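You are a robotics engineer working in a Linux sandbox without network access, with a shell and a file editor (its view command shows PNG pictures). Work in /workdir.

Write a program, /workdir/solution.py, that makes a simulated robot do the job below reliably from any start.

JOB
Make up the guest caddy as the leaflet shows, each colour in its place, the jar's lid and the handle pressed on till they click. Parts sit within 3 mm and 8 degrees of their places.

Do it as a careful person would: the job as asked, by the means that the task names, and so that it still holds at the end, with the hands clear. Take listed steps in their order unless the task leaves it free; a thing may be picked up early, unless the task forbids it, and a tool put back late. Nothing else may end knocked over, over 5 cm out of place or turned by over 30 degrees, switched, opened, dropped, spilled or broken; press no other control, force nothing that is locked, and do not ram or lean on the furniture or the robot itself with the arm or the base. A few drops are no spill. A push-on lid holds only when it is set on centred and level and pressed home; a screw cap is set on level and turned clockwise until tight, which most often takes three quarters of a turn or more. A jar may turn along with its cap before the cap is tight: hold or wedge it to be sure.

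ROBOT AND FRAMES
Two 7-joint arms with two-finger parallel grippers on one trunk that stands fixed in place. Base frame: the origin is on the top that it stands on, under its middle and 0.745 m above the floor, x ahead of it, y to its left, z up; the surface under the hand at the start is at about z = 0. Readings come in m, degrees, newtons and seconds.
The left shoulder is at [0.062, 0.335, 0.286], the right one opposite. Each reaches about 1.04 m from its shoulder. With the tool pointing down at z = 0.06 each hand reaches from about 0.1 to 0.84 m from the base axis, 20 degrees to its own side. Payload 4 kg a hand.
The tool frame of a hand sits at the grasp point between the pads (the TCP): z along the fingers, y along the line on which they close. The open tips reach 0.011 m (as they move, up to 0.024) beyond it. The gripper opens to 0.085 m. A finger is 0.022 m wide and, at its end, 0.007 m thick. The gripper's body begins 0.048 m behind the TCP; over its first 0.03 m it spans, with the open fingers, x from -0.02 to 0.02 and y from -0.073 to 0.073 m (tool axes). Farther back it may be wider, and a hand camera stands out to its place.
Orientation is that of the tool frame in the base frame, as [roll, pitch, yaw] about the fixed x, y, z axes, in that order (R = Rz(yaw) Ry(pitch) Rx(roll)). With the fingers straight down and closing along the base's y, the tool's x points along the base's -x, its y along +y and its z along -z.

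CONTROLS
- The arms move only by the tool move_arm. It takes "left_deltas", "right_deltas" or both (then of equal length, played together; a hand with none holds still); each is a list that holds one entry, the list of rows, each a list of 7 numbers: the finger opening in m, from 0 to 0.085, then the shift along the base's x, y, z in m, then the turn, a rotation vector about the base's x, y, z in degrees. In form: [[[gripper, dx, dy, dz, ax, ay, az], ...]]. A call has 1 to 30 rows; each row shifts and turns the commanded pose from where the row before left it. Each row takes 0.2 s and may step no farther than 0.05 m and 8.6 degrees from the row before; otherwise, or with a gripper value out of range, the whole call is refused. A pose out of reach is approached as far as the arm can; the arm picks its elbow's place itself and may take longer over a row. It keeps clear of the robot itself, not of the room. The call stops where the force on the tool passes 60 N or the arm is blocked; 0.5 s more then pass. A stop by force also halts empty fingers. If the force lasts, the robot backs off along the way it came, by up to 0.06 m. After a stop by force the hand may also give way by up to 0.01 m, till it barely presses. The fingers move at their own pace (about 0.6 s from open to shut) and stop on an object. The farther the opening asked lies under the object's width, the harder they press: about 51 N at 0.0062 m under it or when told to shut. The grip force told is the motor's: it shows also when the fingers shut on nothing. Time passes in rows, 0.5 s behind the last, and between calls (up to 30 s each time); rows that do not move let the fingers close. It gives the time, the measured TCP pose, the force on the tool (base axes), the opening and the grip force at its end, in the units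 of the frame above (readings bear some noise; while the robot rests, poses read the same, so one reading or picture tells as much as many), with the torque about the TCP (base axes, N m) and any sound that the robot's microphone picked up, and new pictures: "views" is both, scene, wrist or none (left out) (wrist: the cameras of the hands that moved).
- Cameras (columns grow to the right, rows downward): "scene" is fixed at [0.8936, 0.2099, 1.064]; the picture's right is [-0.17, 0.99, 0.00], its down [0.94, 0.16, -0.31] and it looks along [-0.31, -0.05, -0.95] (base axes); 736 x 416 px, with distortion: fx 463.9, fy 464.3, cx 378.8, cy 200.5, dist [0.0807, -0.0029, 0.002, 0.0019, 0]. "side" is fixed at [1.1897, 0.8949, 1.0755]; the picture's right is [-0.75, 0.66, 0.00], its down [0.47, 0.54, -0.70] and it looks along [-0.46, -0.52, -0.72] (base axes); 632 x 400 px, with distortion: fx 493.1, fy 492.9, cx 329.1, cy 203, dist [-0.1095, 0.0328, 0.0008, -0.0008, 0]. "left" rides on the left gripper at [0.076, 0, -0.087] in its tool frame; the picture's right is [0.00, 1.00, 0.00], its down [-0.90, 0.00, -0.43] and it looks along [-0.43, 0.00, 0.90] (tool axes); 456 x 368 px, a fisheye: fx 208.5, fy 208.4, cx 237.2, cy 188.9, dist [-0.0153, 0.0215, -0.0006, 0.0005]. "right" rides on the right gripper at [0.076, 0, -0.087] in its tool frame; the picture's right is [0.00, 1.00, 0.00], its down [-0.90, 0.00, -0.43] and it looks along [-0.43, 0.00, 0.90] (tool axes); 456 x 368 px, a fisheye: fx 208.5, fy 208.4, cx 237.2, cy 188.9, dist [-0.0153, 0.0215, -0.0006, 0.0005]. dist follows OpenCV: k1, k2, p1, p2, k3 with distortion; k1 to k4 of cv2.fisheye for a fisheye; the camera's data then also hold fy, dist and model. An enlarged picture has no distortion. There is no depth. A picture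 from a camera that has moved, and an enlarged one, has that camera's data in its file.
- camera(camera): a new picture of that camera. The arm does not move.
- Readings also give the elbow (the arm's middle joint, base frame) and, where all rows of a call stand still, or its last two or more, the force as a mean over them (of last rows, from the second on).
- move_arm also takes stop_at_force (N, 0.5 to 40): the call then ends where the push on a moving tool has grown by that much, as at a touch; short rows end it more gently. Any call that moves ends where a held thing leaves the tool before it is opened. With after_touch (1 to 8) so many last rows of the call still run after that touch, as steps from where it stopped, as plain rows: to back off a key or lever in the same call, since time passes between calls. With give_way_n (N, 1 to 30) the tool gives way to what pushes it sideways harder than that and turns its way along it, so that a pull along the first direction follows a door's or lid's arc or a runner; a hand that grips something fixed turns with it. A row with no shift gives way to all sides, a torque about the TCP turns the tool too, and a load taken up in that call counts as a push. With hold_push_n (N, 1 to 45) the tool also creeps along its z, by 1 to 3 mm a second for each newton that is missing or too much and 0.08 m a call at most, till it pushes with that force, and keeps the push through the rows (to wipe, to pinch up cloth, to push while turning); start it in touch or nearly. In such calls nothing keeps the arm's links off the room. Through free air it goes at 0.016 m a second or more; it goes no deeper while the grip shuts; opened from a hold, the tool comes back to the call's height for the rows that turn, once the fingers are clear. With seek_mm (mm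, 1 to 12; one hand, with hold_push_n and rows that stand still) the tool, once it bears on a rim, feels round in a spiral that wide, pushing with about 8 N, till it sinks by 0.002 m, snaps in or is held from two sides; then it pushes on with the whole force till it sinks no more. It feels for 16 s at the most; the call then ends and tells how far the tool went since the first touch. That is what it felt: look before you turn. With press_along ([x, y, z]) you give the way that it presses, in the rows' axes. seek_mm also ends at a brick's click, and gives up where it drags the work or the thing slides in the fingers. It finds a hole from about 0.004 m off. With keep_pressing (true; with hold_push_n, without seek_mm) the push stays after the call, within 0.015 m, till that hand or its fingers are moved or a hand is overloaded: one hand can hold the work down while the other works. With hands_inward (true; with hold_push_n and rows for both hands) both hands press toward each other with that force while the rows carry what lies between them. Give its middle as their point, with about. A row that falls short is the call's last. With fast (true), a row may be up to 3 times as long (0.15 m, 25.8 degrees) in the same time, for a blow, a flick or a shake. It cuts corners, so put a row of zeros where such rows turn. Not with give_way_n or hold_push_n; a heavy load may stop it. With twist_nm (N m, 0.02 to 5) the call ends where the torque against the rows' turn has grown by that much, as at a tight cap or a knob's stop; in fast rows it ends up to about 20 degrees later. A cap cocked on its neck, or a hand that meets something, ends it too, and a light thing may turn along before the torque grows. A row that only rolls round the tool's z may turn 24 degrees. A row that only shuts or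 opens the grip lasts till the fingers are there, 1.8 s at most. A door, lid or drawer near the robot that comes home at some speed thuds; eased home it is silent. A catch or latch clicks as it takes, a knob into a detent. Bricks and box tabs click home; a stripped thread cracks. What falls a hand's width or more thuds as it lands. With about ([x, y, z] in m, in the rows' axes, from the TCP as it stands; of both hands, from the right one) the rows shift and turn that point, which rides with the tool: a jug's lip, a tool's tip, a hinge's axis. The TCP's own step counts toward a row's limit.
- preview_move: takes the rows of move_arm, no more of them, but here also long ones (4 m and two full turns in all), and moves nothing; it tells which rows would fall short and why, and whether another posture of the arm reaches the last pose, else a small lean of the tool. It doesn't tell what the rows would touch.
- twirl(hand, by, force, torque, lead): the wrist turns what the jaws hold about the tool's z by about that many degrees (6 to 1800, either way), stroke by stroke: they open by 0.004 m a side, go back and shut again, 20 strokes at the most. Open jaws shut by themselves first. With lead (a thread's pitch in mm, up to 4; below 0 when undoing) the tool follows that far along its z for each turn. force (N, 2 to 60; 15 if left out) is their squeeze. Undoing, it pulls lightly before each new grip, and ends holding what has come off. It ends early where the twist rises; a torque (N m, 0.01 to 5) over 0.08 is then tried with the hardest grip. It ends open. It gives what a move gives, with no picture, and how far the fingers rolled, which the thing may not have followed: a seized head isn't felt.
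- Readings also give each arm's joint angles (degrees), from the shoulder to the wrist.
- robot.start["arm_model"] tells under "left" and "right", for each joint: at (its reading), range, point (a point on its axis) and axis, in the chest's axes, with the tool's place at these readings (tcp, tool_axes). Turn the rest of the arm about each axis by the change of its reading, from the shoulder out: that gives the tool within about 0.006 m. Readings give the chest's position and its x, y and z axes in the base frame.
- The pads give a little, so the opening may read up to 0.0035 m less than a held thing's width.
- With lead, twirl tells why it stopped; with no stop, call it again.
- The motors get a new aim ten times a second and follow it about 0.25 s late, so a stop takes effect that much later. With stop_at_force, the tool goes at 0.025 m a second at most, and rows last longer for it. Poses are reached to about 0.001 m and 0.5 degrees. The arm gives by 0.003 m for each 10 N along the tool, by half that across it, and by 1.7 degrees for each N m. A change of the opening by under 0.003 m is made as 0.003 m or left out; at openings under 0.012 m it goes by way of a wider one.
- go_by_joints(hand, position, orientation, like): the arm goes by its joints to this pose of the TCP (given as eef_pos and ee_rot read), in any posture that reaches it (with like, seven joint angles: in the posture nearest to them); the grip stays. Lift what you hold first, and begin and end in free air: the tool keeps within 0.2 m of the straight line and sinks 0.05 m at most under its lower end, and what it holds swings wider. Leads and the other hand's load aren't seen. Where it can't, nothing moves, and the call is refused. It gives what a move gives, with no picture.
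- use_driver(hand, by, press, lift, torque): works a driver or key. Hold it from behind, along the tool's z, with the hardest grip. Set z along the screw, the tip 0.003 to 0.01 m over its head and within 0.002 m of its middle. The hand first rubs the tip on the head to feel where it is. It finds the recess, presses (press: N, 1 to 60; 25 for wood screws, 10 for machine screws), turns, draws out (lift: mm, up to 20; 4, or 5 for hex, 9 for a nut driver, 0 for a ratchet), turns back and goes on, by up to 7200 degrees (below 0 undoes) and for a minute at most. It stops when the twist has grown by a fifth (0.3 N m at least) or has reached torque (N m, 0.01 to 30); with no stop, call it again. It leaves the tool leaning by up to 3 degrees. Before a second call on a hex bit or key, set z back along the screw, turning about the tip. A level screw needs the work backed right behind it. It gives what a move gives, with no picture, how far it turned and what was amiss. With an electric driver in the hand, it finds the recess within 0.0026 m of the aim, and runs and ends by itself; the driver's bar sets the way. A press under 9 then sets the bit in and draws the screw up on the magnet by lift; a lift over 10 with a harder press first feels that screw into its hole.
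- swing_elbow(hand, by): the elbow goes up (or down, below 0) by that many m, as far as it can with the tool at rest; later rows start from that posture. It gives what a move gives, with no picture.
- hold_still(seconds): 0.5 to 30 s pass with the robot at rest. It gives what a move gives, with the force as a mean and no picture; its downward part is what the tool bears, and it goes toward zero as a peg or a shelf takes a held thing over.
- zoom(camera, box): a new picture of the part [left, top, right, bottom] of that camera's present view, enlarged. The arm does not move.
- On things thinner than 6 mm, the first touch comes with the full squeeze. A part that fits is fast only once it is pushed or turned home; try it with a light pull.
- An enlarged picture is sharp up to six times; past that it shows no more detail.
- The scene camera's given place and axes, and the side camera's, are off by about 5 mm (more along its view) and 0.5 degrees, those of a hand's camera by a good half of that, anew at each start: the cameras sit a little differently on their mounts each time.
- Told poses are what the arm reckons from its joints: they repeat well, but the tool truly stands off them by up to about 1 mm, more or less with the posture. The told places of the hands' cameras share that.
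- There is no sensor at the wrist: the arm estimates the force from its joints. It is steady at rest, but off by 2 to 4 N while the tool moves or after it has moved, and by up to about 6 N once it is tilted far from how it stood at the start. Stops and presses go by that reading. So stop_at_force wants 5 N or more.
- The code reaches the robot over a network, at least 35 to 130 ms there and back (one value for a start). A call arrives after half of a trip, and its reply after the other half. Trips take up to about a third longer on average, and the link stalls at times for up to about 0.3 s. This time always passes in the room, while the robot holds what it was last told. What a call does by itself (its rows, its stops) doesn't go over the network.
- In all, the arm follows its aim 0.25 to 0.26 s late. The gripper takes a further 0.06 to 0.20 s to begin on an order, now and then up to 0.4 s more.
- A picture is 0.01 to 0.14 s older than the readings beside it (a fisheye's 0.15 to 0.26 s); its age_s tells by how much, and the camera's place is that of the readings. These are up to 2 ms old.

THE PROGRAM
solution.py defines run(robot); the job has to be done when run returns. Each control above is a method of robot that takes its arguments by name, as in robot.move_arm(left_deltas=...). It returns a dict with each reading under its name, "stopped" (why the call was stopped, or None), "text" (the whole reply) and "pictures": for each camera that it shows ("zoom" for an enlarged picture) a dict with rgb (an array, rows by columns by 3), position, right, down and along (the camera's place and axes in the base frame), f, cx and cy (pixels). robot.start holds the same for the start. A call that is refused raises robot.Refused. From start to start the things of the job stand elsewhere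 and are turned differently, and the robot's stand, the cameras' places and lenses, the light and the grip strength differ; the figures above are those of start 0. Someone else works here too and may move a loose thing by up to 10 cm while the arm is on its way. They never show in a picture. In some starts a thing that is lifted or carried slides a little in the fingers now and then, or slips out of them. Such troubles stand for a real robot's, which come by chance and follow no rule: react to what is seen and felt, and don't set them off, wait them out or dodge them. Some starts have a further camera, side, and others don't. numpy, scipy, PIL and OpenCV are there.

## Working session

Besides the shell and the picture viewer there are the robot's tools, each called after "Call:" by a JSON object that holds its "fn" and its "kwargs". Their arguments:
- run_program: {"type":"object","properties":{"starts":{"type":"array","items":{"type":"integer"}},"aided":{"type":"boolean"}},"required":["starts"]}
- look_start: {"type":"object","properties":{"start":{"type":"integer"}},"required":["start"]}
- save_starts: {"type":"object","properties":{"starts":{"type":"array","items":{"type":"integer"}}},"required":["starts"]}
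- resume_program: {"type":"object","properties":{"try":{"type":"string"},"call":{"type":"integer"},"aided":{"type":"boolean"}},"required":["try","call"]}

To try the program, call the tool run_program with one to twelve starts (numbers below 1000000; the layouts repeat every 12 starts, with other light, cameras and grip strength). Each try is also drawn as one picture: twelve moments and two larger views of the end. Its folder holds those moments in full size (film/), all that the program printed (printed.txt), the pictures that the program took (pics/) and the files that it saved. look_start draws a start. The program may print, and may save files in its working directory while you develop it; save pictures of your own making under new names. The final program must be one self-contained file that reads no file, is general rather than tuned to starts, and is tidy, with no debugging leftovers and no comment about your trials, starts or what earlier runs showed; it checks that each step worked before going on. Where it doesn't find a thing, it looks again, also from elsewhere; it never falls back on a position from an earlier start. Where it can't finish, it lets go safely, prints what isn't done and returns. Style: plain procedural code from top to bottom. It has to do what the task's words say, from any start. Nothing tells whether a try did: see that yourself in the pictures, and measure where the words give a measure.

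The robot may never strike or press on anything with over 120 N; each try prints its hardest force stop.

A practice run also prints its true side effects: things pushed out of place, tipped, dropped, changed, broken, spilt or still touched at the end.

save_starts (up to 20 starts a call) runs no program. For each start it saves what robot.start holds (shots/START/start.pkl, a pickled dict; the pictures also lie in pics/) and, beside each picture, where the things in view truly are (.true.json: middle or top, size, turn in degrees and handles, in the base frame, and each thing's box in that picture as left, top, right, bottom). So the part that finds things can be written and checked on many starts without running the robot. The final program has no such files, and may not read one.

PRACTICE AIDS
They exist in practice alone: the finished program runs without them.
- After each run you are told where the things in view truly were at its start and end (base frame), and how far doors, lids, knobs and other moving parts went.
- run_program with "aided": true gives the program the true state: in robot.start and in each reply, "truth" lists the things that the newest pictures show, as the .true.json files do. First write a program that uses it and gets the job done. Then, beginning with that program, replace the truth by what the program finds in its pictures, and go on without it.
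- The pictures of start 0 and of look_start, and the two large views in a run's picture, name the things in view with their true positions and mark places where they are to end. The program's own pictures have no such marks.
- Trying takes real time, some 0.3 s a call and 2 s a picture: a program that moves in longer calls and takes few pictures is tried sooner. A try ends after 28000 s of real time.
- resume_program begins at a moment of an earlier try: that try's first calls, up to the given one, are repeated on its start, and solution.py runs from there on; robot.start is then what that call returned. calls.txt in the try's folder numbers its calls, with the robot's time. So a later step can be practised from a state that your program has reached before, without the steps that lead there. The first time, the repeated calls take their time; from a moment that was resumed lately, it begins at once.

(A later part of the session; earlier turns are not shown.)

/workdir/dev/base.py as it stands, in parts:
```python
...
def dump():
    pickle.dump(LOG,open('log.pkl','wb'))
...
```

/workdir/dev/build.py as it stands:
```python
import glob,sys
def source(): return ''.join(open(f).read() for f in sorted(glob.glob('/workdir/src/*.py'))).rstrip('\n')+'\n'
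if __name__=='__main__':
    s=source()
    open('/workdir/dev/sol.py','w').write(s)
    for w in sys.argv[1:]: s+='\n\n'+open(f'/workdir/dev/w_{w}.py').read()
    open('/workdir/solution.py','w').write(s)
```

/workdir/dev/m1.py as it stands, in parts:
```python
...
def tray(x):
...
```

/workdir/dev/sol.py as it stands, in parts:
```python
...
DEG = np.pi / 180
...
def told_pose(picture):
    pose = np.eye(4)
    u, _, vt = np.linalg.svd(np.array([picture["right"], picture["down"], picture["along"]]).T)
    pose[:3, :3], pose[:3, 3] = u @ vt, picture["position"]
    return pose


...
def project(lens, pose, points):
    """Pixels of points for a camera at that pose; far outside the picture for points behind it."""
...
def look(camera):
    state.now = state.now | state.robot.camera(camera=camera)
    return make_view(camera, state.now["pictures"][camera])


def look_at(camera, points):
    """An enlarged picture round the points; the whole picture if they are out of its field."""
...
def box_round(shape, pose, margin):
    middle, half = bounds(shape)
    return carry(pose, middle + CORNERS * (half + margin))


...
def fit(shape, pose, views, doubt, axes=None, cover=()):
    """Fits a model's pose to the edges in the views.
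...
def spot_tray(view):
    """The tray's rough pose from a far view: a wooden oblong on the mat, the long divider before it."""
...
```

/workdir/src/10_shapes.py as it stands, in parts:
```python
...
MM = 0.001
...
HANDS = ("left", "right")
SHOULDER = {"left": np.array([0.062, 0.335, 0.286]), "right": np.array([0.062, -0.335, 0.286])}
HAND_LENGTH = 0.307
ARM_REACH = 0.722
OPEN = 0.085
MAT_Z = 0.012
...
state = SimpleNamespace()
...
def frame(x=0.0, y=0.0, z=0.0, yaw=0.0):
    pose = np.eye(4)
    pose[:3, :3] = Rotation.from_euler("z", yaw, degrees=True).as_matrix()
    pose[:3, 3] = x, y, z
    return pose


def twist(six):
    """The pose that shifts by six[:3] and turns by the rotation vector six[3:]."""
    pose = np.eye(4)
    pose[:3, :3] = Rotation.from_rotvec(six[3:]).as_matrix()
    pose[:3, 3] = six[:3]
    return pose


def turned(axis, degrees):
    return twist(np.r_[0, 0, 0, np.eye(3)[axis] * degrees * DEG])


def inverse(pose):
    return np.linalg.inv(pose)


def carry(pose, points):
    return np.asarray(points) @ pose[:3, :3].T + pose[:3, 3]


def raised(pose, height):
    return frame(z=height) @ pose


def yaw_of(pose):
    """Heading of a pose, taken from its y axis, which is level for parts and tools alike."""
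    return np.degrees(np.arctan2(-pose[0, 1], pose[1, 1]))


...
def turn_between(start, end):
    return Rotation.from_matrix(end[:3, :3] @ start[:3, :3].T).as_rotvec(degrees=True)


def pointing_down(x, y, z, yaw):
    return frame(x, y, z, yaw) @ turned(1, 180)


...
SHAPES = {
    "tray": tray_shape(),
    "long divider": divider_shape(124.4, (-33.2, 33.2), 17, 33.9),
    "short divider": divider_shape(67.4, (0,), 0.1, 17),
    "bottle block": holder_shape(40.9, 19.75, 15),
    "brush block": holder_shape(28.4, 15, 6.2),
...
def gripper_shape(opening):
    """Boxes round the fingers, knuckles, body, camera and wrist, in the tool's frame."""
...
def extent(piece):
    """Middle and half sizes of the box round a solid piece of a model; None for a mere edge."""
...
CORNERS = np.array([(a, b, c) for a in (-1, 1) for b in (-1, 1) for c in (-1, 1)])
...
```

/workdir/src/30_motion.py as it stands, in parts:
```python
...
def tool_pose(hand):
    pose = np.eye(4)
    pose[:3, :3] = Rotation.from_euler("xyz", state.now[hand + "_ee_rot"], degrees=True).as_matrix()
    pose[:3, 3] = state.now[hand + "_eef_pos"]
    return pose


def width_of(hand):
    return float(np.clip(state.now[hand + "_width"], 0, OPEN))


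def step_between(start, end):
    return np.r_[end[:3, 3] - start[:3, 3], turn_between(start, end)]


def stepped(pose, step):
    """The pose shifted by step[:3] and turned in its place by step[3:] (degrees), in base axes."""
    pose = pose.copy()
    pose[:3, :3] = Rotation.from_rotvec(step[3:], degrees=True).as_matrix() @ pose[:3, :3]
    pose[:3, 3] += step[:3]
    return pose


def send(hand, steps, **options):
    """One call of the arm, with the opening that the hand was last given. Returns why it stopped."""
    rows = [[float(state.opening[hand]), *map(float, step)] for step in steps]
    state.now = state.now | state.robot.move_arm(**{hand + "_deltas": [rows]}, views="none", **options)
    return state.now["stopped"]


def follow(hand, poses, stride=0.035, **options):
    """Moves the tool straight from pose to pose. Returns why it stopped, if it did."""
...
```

Call:
{"fn": "run_program", "kwargs": {"starts": [0]}}

```text
start 0: the program ran to its end; ended at 97 s after 105 calls; force stops 0; side effects: none; picture: runs/007_start0/film.png
truly, at the start (base frame, m): long divider middle [0.668, 0.21, 0.029], turned 90.0 degrees; short divider middle [0.605, -0.045, 0.029], turned 90.0 degrees; short divider middle [0.605, 0.465, 0.029], turned 90.0 degrees; bottle block middle [0.437, 0.005, 0.034], turned 90.0 degrees; bottle block middle [0.437, 0.415, 0.034], turned 90.0 degrees; toothbrush block middle [0.437, -0.095, 0.034], turned 90.0 degrees; soap dish middle [0.667, -0.11, 0.034], turned 174.0 degrees; lavender soap middle [0.665, -0.03, 0.023], turned 90.0 degrees; travel shampoo bottle middle [0.562, -0.194, 0.054], turned 146.0 degrees; travel conditioner bottle middle [0.688, 0.553, 0.054], turned 137.0 degrees; travel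 body wash bottle middle [0.644, -0.179, 0.054], turned -74.0 degrees; travel lotion bottle middle [0.492, -0.188, 0.054], turned -65.0 degrees; travel toothbrush middle [0.428, 0.554, 0.076], turned 90.0 degrees; travel toothbrush middle [0.478, 0.602, 0.076], turned 90.0 degrees; bath cap carton middle [0.437, 0.502, 0.047], turned 90.0 degrees; nail kit carton middle [0.522, 0.406, 0.047], turned 90.0 degrees
truly, at the end (base frame, m): long divider middle [0.668, 0.21, 0.029], turned 90.0 degrees; short divider middle [0.605, -0.045, 0.029], turned 90.0 degrees; short divider middle [0.605, 0.465, 0.029], turned 90.0 degrees; bottle block middle [0.437, 0.005, 0.034], turned 90.0 degrees; bottle block middle [0.437, 0.415, 0.034], turned 90.0 degrees; toothbrush block middle [0.437, -0.095, 0.034], turned 90.0 degrees; soap dish middle [0.667, -0.11, 0.034], turned 174.0 degrees; lavender soap middle [0.665, -0.03, 0.023], turned 90.0 degrees; travel shampoo bottle middle [0.562, -0.194, 0.054], turned 146.0 degrees; travel conditioner bottle middle [0.688, 0.553, 0.054], turned 137.0 degrees; travel body wash bottle middle [0.644, -0.179, 0.054], turned -74.0 degrees; travel lotion bottle middle [0.492, -0.188, 0.054], turned -65.0 degrees; travel toothbrush middle [0.428, 0.554, 0.076], turned 90.0 degrees; travel toothbrush middle [0.478, 0.602, 0.076], turned 90.0 degrees; bath cap carton middle [0.437, 0.502, 0.047], turned 90.0 degrees; nail kit carton middle [0.522, 0.406, 0.047], turned 90.0 degrees
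rot [0.1] [0.  0.  0.  0.  0.  0.5 0.5 0.5] worst [0.1 0.1 0.2 0.  0.1 0.5]
rot [-0.7] [-0.5 -1.4 -1.9 -2.8] worst [0.1 0.1 0.3 0.  0.  0.2]
rot [1.2] [1.  2.4 3.4] worst [0.1 0.3 0.2 0.  0.1 0.2]
rot [-1.1  1. ] [ 0.1 -0.2 -0.2 -0.1 -0.5 -0.5 -0.5 -0.8] worst [0.4 0.5 1.2 0.1 0.2 0.3]
rot [-0.8] [-0.5] worst [0.1 0.3 0.6 0.  0.  0.3]
rot [0.1] [0.  0.  0.  0.  0.  0.5 0.5 0.5] worst [0.3 0.4 0.3 0.5 0.1 0. ]
rot [-0.7] [-0.5 -1.3 -1.9 -2.8] worst [0.2 0.2 0.2 0.2 0.3 0.1]
rot [1.2] [1.  2.4 3.8] worst [0.5 0.6 0.4 0.2 0.2 0.1]
rot [-1.1  1. ] [-0.3 -0.3 -0.6 -0.6 -0.5 -0.8 -0.8 -1.1] worst [0.7 0.7 0.8 0.3 0.2 0.1]
rot [-0.8] [-0.5] worst [0.1 0.1 0.5 0.3 0.1 0. ]
pos [0.2] [0.1 0.  0.1 1.  1.  1.  1.  1.  1.9 1.9] worst [0.6 0.4 0.2 0.  0.  0. ]
pos [-1.4] [-1.3 -2.3 -4.3 -5.1] worst [0.5 0.7 0.3 0.  0.  0. ]
pos [2.3] [2.3 4.2 6.  8.7] worst [0.9 1.1 0.2 0.  0.  0. ]
pos [-3.2  3. ] [-0.3  0.   0.  -0.6 -0.5 -0.8 -1.  -1.3] worst [0.6 0.6 0.7 0.  0.  0. ]
pos [ 5. -5.] [0.7] worst [0.2 0.  0.7 0.  0.  0. ]
pos [0.2] [-0.1 -0.1 -0.1 -0.1 -0.1  0.9  0.8  0.8  0.8  0.8] worst [0.3 1.2 0.4 0.  0.  0. ]
pos [-1.4] [-1.  -2.1 -3.3 -4.5] worst [0.7 1.1 0.2 0.  0.  0. ]
pos [2.3] [1.6 4.2 5.9 8.3] worst [0.7 1.  0.5 0.  0.  0. ]
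pos [-3.2  3. ] [-0.1 -0.3 -0.3 -0.7 -0.8 -0.8 -0.9 -1.1] worst [0.2 0.5 0.4 0.  0.  0. ]
pos [ 5. -5.] [0.1] worst [0.1 0.2 0.1 0.  0.  0. ]
```

```bash
cd /workdir
cat >> src/30_motion.py <<'EOF'


def settle(hand, goal, within=0.25):
    """Brings the tool exactly to a pose in free air, to within so many mm.

    The arm skips steps under a millimetre or half a degree, so it goes out and comes back.
    """
    detour = np.array([3 * MM, 3 * MM, 4 * MM, 1.5, 1.5, 1.5])
    for _ in range(5):
        miss = step_between(tool_pose(hand), goal)
        if np.abs(miss[:3] * (1, 1, 0.5)).max() < within * MM and np.abs(miss[3:]).max() < within / 2:
            return
        start = tool_pose(hand)
        aside = stepped(goal, detour)
        send(hand, [step_between(start, aside), step_between(aside, goal), np.zeros(6)])


def set_opening(hand, opening):
    state.opening[hand] = float(np.clip(opening, 0, OPEN))
    send(hand, np.zeros((2, 6)))


def bearing(hand, point):
    return np.degrees(np.arctan2(*(point[:2] - SHOULDER[hand][:2])[::-1]))


def wrist_turn(hand, pose):
    """The tool's heading from the arm's line, from -360 to 0; the wrist's stop lies at both ends."""
    return (yaw_of(pose) - bearing(hand, pose[:3, 3])) % 360 - 360


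def stretch(hand, pose):
    """Distance from the shoulder to the wrist."""
    return np.linalg.norm(carry(pose, (0, 0, -HAND_LENGTH)) - SHOULDER[hand])


def reaches(hand, pose):
    return 0.3 < stretch(hand, pose) < ARM_REACH and -335 < wrist_turn(hand, pose) < -25


def top_points(shape, pose, spacing=3 * MM):
    """Points all over the upward faces of a model."""
    found = []
    for piece in filter(extent, shape):
        middle, half = extent(piece)
        k = np.abs(pose[2, :3]).argmax()
        spans = [np.linspace(-h, h, int(2 * h / spacing) + 2) for h in half]
        spans[k] = half[k] * np.sign(pose[2, k])
        points = np.stack(np.meshgrid(*spans), -1).reshape(-1, 3)
        if piece[0] in ("rod", "drum") and piece[4] == k:
            flat = np.arange(3) != k
            points[:, flat] *= piece[2] / np.maximum(np.linalg.norm(points[:, flat], axis=1), piece[2])[:, None]
        found.append(middle + points)
    return carry(pose, np.vstack(found))


def leaflet_points():
    """The space behind the mat where the leaflet leans."""
    rise, y = np.meshgrid(np.linspace(0, 1, 60), np.linspace(-0.24, 0.24, 60))
    slope = np.stack([-0.145 - 0.115 * rise, y, 0.285 * rise], -1).reshape(-1, 3)
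    return carry(state.tray, np.vstack([slope - (back, 0, 0) for back in (0, 0.05, 0.1)]))


def standing_models(without=None):
    """Model and pose of the tray and of every part that has been found and is not in a hand."""
    parts = [p for p in state.parts if p.pose is not None and p is not without and not p.hand]
    return [(SHAPES["tray"], state.tray)] + [(SHAPES[p.kind], p.pose) for p in parts]


def obstacles(without=None):
    return np.vstack([top_points(*model) for model in standing_models(without) + state.stands] + [leaflet_points()])


def load_of(hand):
    return next((part for part in state.parts if part.hand == hand), None)


def route(hand, goal, grounds):
    """Poses from here to the goal, high enough for the hand and its load to clear the ground."""
    start, load = tool_pose(hand), load_of(hand)
    body = [top_points(gripper_shape(width_of(hand)), np.eye(4), 0.012)]
    if load:
        body.append(carry(load.in_hand, top_points(SHAPES[load.kind], turned(0, 180), 0.012) * (1, -1, -1)))
    body = np.vstack(body)
    roll = state.now[hand + "_joint angles"][6]
    turn, told_turn = wrist_turn(hand, start), -180 - roll if hand == "left" else roll - 180
    turn += 360 * round((told_turn - turn) / 360)
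    spin = bearing(hand, goal[:3, 3]) + wrist_turn(hand, goal) - bearing(hand, start[:3, 3]) - turn
    rest = step_between(stepped(start, np.r_[0, 0, 0, 0, 0, spin]), goal)
    count = int(max(np.linalg.norm(rest[:2]) / 0.025, abs(spin) / 6, np.linalg.norm(rest[3:]) / 4)) + 2
    poses = [stepped(stepped(stepped(start, np.r_[0, 0, 0, 0, 0, spin]), rest * share),
                     np.r_[0, 0, 0, 0, 0, spin * (share - 1)]) for share in np.linspace(0, 1, count)]
    heights = []
    for pose in poses:
        points = carry(pose, body)
        cells = np.clip((points[:, :2] / 0.005 + 250).astype(int), 0, 499)
        heights.append(pose[2, 3] + (grounds[cells[:, 0], cells[:, 1]] - points[:, 2]).max() + 0.015)
    heights[0], heights[-1] = max(heights[0], start[2, 3]), max(heights[-1], goal[2, 3])
    heights = np.minimum(np.maximum.accumulate(heights), np.maximum.accumulate(heights[::-1])[::-1])
    return [raised(pose, height - pose[2, 3]) for pose, height in zip(poses, heights)] + [goal]


def ground_map():
    """Heights of all that stands on the table, in cells of 5 mm, spread by a safe margin."""
    grounds = np.full((500, 500), state.least_height, np.float32)
    points = obstacles()
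    cells = np.clip((points[:, :2] / 0.005 + 250).astype(int), 0, 499)
    np.maximum.at(grounds, tuple(cells.T), points[:, 2])
    return cv2.dilate(grounds, cv2.getStructuringElement(cv2.MORPH_ELLIPSE, (11, 11)))


def travel(hand, goal):
    """Goes to the goal over all that is in the way. Returns why it stopped, if it did."""
    return follow(hand, route(hand, goal, ground_map()))


def parking_pose(hand):
    side = np.sign(SHOULDER[hand][1])
    return pointing_down(0.38, side * 0.6, 0.36, side * 40 - 90)


def viewing_pose(hand, point, height, turn):
    """A pose from which the hand's camera sees the point, with the wrist turned that far."""
    pose = pointing_down(*point[:2], height, bearing(hand, point) + turn)
    pose = pose @ frame(-0.03)
    away = pose[:2, 3] - SHOULDER[hand][:2]
    limit = np.sqrt((ARM_REACH - 0.003) ** 2 - (height + HAND_LENGTH - SHOULDER[hand][2]) ** 2)
    pose[:2, 3] = SHOULDER[hand][:2] + away * np.clip(np.linalg.norm(away), 0.3, limit) / np.linalg.norm(away)
    return pose


# ---------------------------------------------------------------- truing the cameras on the tray

def true_hand_camera(hand):
    """Finds how the camera sits on the hand, and the tray's place, from looks at four headings."""
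    shape = SHAPES["tray"]
    marks = np.array([(x, y, 0.03) for x in (-0.07, 0, 0.07) for y in (-0.13, 0, 0.13)])
    sights = []
    for turn in (-45, -135, -225, -315):
        travel(hand, viewing_pose(hand, state.tray[:3, 3], 0.2, turn))
        send(hand, np.zeros((2, 6)))
        view = look_at(hand, box_round(shape, state.tray, 0.012))
        pose, support = fit(shape, state.tray, [view], (14, 14, 6, 1, 1, 2))
        if support > 0.6:
            sights.append((view, project(view.lens, view.pose, carry(pose, marks))))
    if len(sights) < 3:
        return False

    def misses(guess):
        points = carry(state.tray @ frame(guess[6], guess[7], 0, guess[8]), marks)
        return np.concatenate([(project(view.lens, view.told @ twist(guess[:6]), points) - seen).ravel()
                               for view, seen in sights])

    guess = least_squares(misses, np.zeros(9)).x
    state.mount[hand], state.tray = twist(guess[:6]), state.tray @ frame(guess[6], guess[7], 0, guess[8])
    return True


def see_tray(camera):
    """The tray's pose as a fixed camera sees it, and how well the model fits."""
    shape = SHAPES["tray"]
    view = look_at(camera, box_round(shape, state.tray, 0.03))
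    return (*fit(shape, state.tray, [view], (28, 28, 12, 1, 1, 5)), view)


def true_fixed_camera(camera):
    seen, support, view = see_tray(camera)
    if support > 0.6:
        state.mount[camera] = inverse(view.told) @ state.tray @ inverse(seen) @ view.pose
    return support > 0.6
EOF
sed -i 's/^ARM_REACH = 0.722/ARM_REACH = 0.705/' src/10_shapes.py
cat > dev/w_survey.py <<'EOF'
def run(robot):
    import pickle
    np.set_printoptions(precision=2,suppress=True,linewidth=170)
    state.robot=robot; state.now=dict(robot.start); state.opening={h:OPEN for h in HANDS}
    state.mount={c:np.eye(4) for c in robot.start['pictures']}
    state.seat={h:inverse(tool_pose(h))@told_pose(robot.start['pictures'][h]) for h in HANDS}
    state.parts=[];state.stands=[];state.least_height=0.16
    for h in HANDS:
        p=tool_pose(h); park=parking_pose(h); park[:3,:3]=p[:3,:3]
        follow(h,[raised(p,max(0,.36-p[2,3])),park])
    state.tray,sc=spot_tray(look('scene'))
    T,s,v=see_tray('scene'); state.tray=frame(*T[:2,3],MAT_Z,yaw_of(T)); print('tray',sc,s,T[:3,3]*1e3,yaw_of(T))
    V=[]
    for h in HANDS:
        ok=true_hand_camera(h); print(h,ok,state.mount[h][:3,3]*1e3,turn_between(np.eye(4),state.mount[h]),state.tray[:3,3]*1e3,yaw_of(state.tray))
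        for y in ((.1,.3) if h=='left' else (-.1,-.3)):
            print(travel(h,viewing_pose(h,carry(state.tray,(0.02,y,0)),.22,-180)),state.now[h+'_joint angles']); send(h,np.zeros((2,6))); V.append(look(h))
        print(travel(h,parking_pose(h)))
    for c in ('scene','side'):
        if c in state.mount:
            print(c,true_fixed_camera(c),state.mount[c][:3,3]*1e3,turn_between(np.eye(4),state.mount[c]))
            V.append(look(c))
            for y in (-.3,0,.3): V.append(look_at(c,carry(state.tray,CORNERS*(.19,.17,.06)+(0,y,.05))))
    V.append(look_at('scene',carry(state.tray,CORNERS*(.07,.2,.14)+(-.23,0,.14))))
    for v in V: v.soft=None
    pickle.dump((V,state.tray),open('survey.pkl','wb'))
EOF
python3 dev/build.py survey
```

```text
(no output)
```

Call:
{"fn": "run_program", "kwargs": {"starts": [0,2]}}

```text
start 0: the program ran to its end; ended at 97 s after 54 calls; force stops 0; side effects: none; picture: runs/008_start0/film.png
truly, at the start (base frame, m): long divider middle [0.668, 0.21, 0.029], turned 90.0 degrees; short divider middle [0.605, -0.045, 0.029], turned 90.0 degrees; short divider middle [0.605, 0.465, 0.029], turned 90.0 degrees; bottle block middle [0.437, 0.005, 0.034], turned 90.0 degrees; bottle block middle [0.437, 0.415, 0.034], turned 90.0 degrees; toothbrush block middle [0.437, -0.095, 0.034], turned 90.0 degrees; soap dish middle [0.667, -0.11, 0.034], turned 174.0 degrees; lavender soap middle [0.665, -0.03, 0.023], turned 90.0 degrees; travel shampoo bottle middle [0.562, -0.194, 0.054], turned 146.0 degrees; travel conditioner bottle middle [0.688, 0.553, 0.054], turned 137.0 degrees; travel body wash bottle middle [0.644, -0.179, 0.054], turned -74.0 degrees; travel lotion bottle middle [0.492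, -0.188, 0.054], turned -65.0 degrees; travel toothbrush middle [0.428, 0.554, 0.076], turned 90.0 degrees; travel toothbrush middle [0.478, 0.602, 0.076], turned 90.0 degrees; bath cap carton middle [0.437, 0.502, 0.047], turned 90.0 degrees; nail kit carton middle [0.522, 0.406, 0.047], turned 90.0 degrees
truly, at the end (base frame, m): long divider middle [0.668, 0.21, 0.029], turned 90.0 degrees; short divider middle [0.605, -0.045, 0.029], turned 90.0 degrees; short divider middle [0.605, 0.465, 0.029], turned 90.0 degrees; bottle block middle [0.437, 0.005, 0.034], turned 90.0 degrees; bottle block middle [0.437, 0.415, 0.034], turned 90.0 degrees; toothbrush block middle [0.437, -0.095, 0.034], turned 90.0 degrees; soap dish middle [0.667, -0.11, 0.034], turned 174.0 degrees; lavender soap middle [0.665, -0.03, 0.023], turned 90.0 degrees; travel shampoo bottle middle [0.562, -0.194, 0.054], turned 146.0 degrees; travel conditioner bottle middle [0.688, 0.553, 0.054], turned 137.0 degrees; travel body wash bottle middle [0.644, -0.179, 0.054], turned -74.0 degrees; travel lotion bottle middle [0.492, -0.188, 0.054], turned -65.0 degrees; travel toothbrush middle [0.428, 0.554, 0.076], turned 90.0 degrees; travel toothbrush middle [0.478, 0.602, 0.076], turned 90.0 degrees; bath cap carton middle [0.437, 0.502, 0.047], turned 90.0 degrees; nail kit carton middle [0.522, 0.406, 0.047], turned 90.0 degrees
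tray 0.5479839 0.9542124542124543 [540.76 219.39  -1.49] 0.18307820898916316
left True [ 2.   -2.47  0.81] [ 0.11  0.31 -0.31] [545.8  209.42  12.  ] 0.21204259419419647
None [4.7, 26.9, 4.4, 87.7, -2.5, 65.5, 3.5]
None [-12.5, 30.7, 11.8, 81.8, -6.5, 68.2, 5.7]
None
right True [ 1.95  0.83 -1.89] [-0.05 -0.28  0.16] [545.64 210.61  12.  ] -0.2514421110307493
None [26.2, 58.6, -53.5, 41.8, 43.2, 92.7, -17.2]
None [-2.9, 45.5, -57.4, 74.8, 37.7, 79.3, -26.8]
None
scene True [ -9.45   2.43 -13.57] [ 0.21 -0.    0.45]
side True [-1.58  5.69 -6.53] [ 0.3  -0.06 -0.01]

start 2: the program ran to its end; ended at 99 s after 55 calls; force stops 0; side effects: none; picture: runs/008_start2/film.png
truly, at the start (base frame, m): long divider middle [0.55, -0.041, 0.029], turned 45.0 degrees; short divider middle [0.325, -0.177, 0.029], turned 45.0 degrees; short divider middle [0.686, 0.184, 0.029], turned 45.0 degrees; bottle block middle [0.242, -0.023, 0.034], turned 45.0 degrees; bottle block middle [0.572, 0.325, 0.034], turned 59.0 degrees; toothbrush block middle [0.171, -0.093, 0.034], turned 45.0 degrees; soap dish middle [0.295, -0.09, 0.034], turned 45.0 degrees; lavender soap middle [0.356, -0.235, 0.023], turned 93.0 degrees; travel shampoo bottle middle [0.316, -0.298, 0.054], turned 28.0 degrees; travel conditioner bottle middle [0.771, 0.259, 0.054], turned -121.0 degrees; travel body wash bottle middle [0.188, -0.163, 0.054], turned 76.0 degrees; travel lotion bottle middle [0.267, -0.177, 0.054], turned -179.0 degrees; travel toothbrush middle [0.624, 0.372, 0.076], turned 45.0 degrees; travel toothbrush middle [0.693, 0.371, 0.076], turned 45.0 degrees; bath cap carton middle [0.784, 0.175, 0.047], turned -132.0 degrees; nail kit carton middle [0.585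, 0.201, 0.047], turned 45.0 degrees
truly, at the end (base frame, m): long divider middle [0.55, -0.041, 0.029], turned 45.0 degrees; short divider middle [0.325, -0.177, 0.029], turned 45.0 degrees; short divider middle [0.686, 0.184, 0.029], turned 45.0 degrees; bottle block middle [0.242, -0.023, 0.034], turned 45.0 degrees; bottle block middle [0.572, 0.325, 0.034], turned 59.0 degrees; toothbrush block middle [0.171, -0.093, 0.034], turned 45.0 degrees; soap dish middle [0.295, -0.09, 0.034], turned 45.0 degrees; lavender soap middle [0.356, -0.235, 0.023], turned 93.0 degrees; travel shampoo bottle middle [0.316, -0.298, 0.054], turned 28.0 degrees; travel conditioner bottle middle [0.771, 0.259, 0.054], turned -121.0 degrees; travel body wash bottle middle [0.188, -0.163, 0.054], turned 76.0 degrees; travel lotion bottle middle [0.267, -0.177, 0.054], turned -179.0 degrees; travel toothbrush middle [0.624, 0.372, 0.076], turned 45.0 degrees; travel toothbrush middle [0.693, 0.371, 0.076], turned 45.0 degrees; bath cap carton middle [0.784, 0.175, 0.047], turned -132.0 degrees; nail kit carton middle [0.585, 0.201, 0.047], turned 45.0 degrees
tray 0.5170196 0.9561904761904761 [458.76  45.93   5.93] -45.369784304730004
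left True [ 9.34  1.57 -2.74] [-0.06 -5.33 11.08] [462.19  43.24  12.  ] -56.83406692532228
None [-0.3, 42.8, -51.6, 75.7, 32.9, 76.7, -24.0]
None [0.2, 57.8, -43.4, 38.1, 35.6, 92.4, -13.1]
None
right False [0. 0. 0.] [0. 0. 0.] [462.19  43.24  12.  ] -56.83406692532228
None [12.0, 25.9, -43.1, 98.1, 19.3, 63.7, -17.8]
None [4.4, 9.2, -50.6, 117.8, 8.3, 56.5, -8.4]
None
scene True [-76.02 -11.78  -1.09] [ 0.11  3.77 10.75]
side True [-273.23  -26.83   30.28] [0.03 8.92 7.52]
```

```bash
cd /workdir; python3 - <<'EOF'
import re
s=open('src/30_motion.py').read()
s=s.replace('''    for turn in (-45, -135, -225, -315):
        travel(hand, viewing_pose(hand, state.tray[:3, 3], 0.2, turn))
''','''    for turn, along in ((-45, 0.05), (-135, -0.05), (-225, 0.05), (-315, -0.05)):
        travel(hand, viewing_pose(hand, carry(state.tray, (0, along, 0)), 0.21, turn))
''')
s=s.replace('''        return np.concatenate([(project(view.lens, view.told @ twist(guess[:6]), points) - seen).ravel()
                               for view, seen in sights])
''','''        pixels = [project(view.lens, view.told @ twist(guess[:6]), points) - seen for view, seen in sights]
        return np.r_[np.ravel(pixels), guess[:3] / (5 * MM), guess[3:6] / (0.5 * DEG)]
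''')
s=s.replace('''    guess = least_squares(misses, np.zeros(9)).x
''','''    solved = least_squares(misses, np.zeros(9)); guess = solved.x; print('rms', np.sqrt(np.mean(solved.fun**2)), len(sights))
''')
open('src/30_motion.py','w').write(s)
s=open('dev/w_survey.py').read()
s=s.replace("print(travel(h,viewing_pose(h,carry(state.tray,(0.02,y,0)),.22,-180)),state.now[h+'_joint angles'])","travel(h,viewing_pose(h,carry(state.tray,(0.02,y,0)),.22,-180))").replace("print(travel(h,parking_pose(h)))","travel(h,parking_pose(h))")
s=s.replace("print(c,true_fixed_camera(c),state.mount[c][:3,3]*1e3,turn_between(np.eye(4),state.mount[c]))","true_fixed_camera(c) or print('fail',c)")
open('dev/w_survey.py','w').write(s)
EOF
python3 dev/build.py survey
```

```text
(no output)
```

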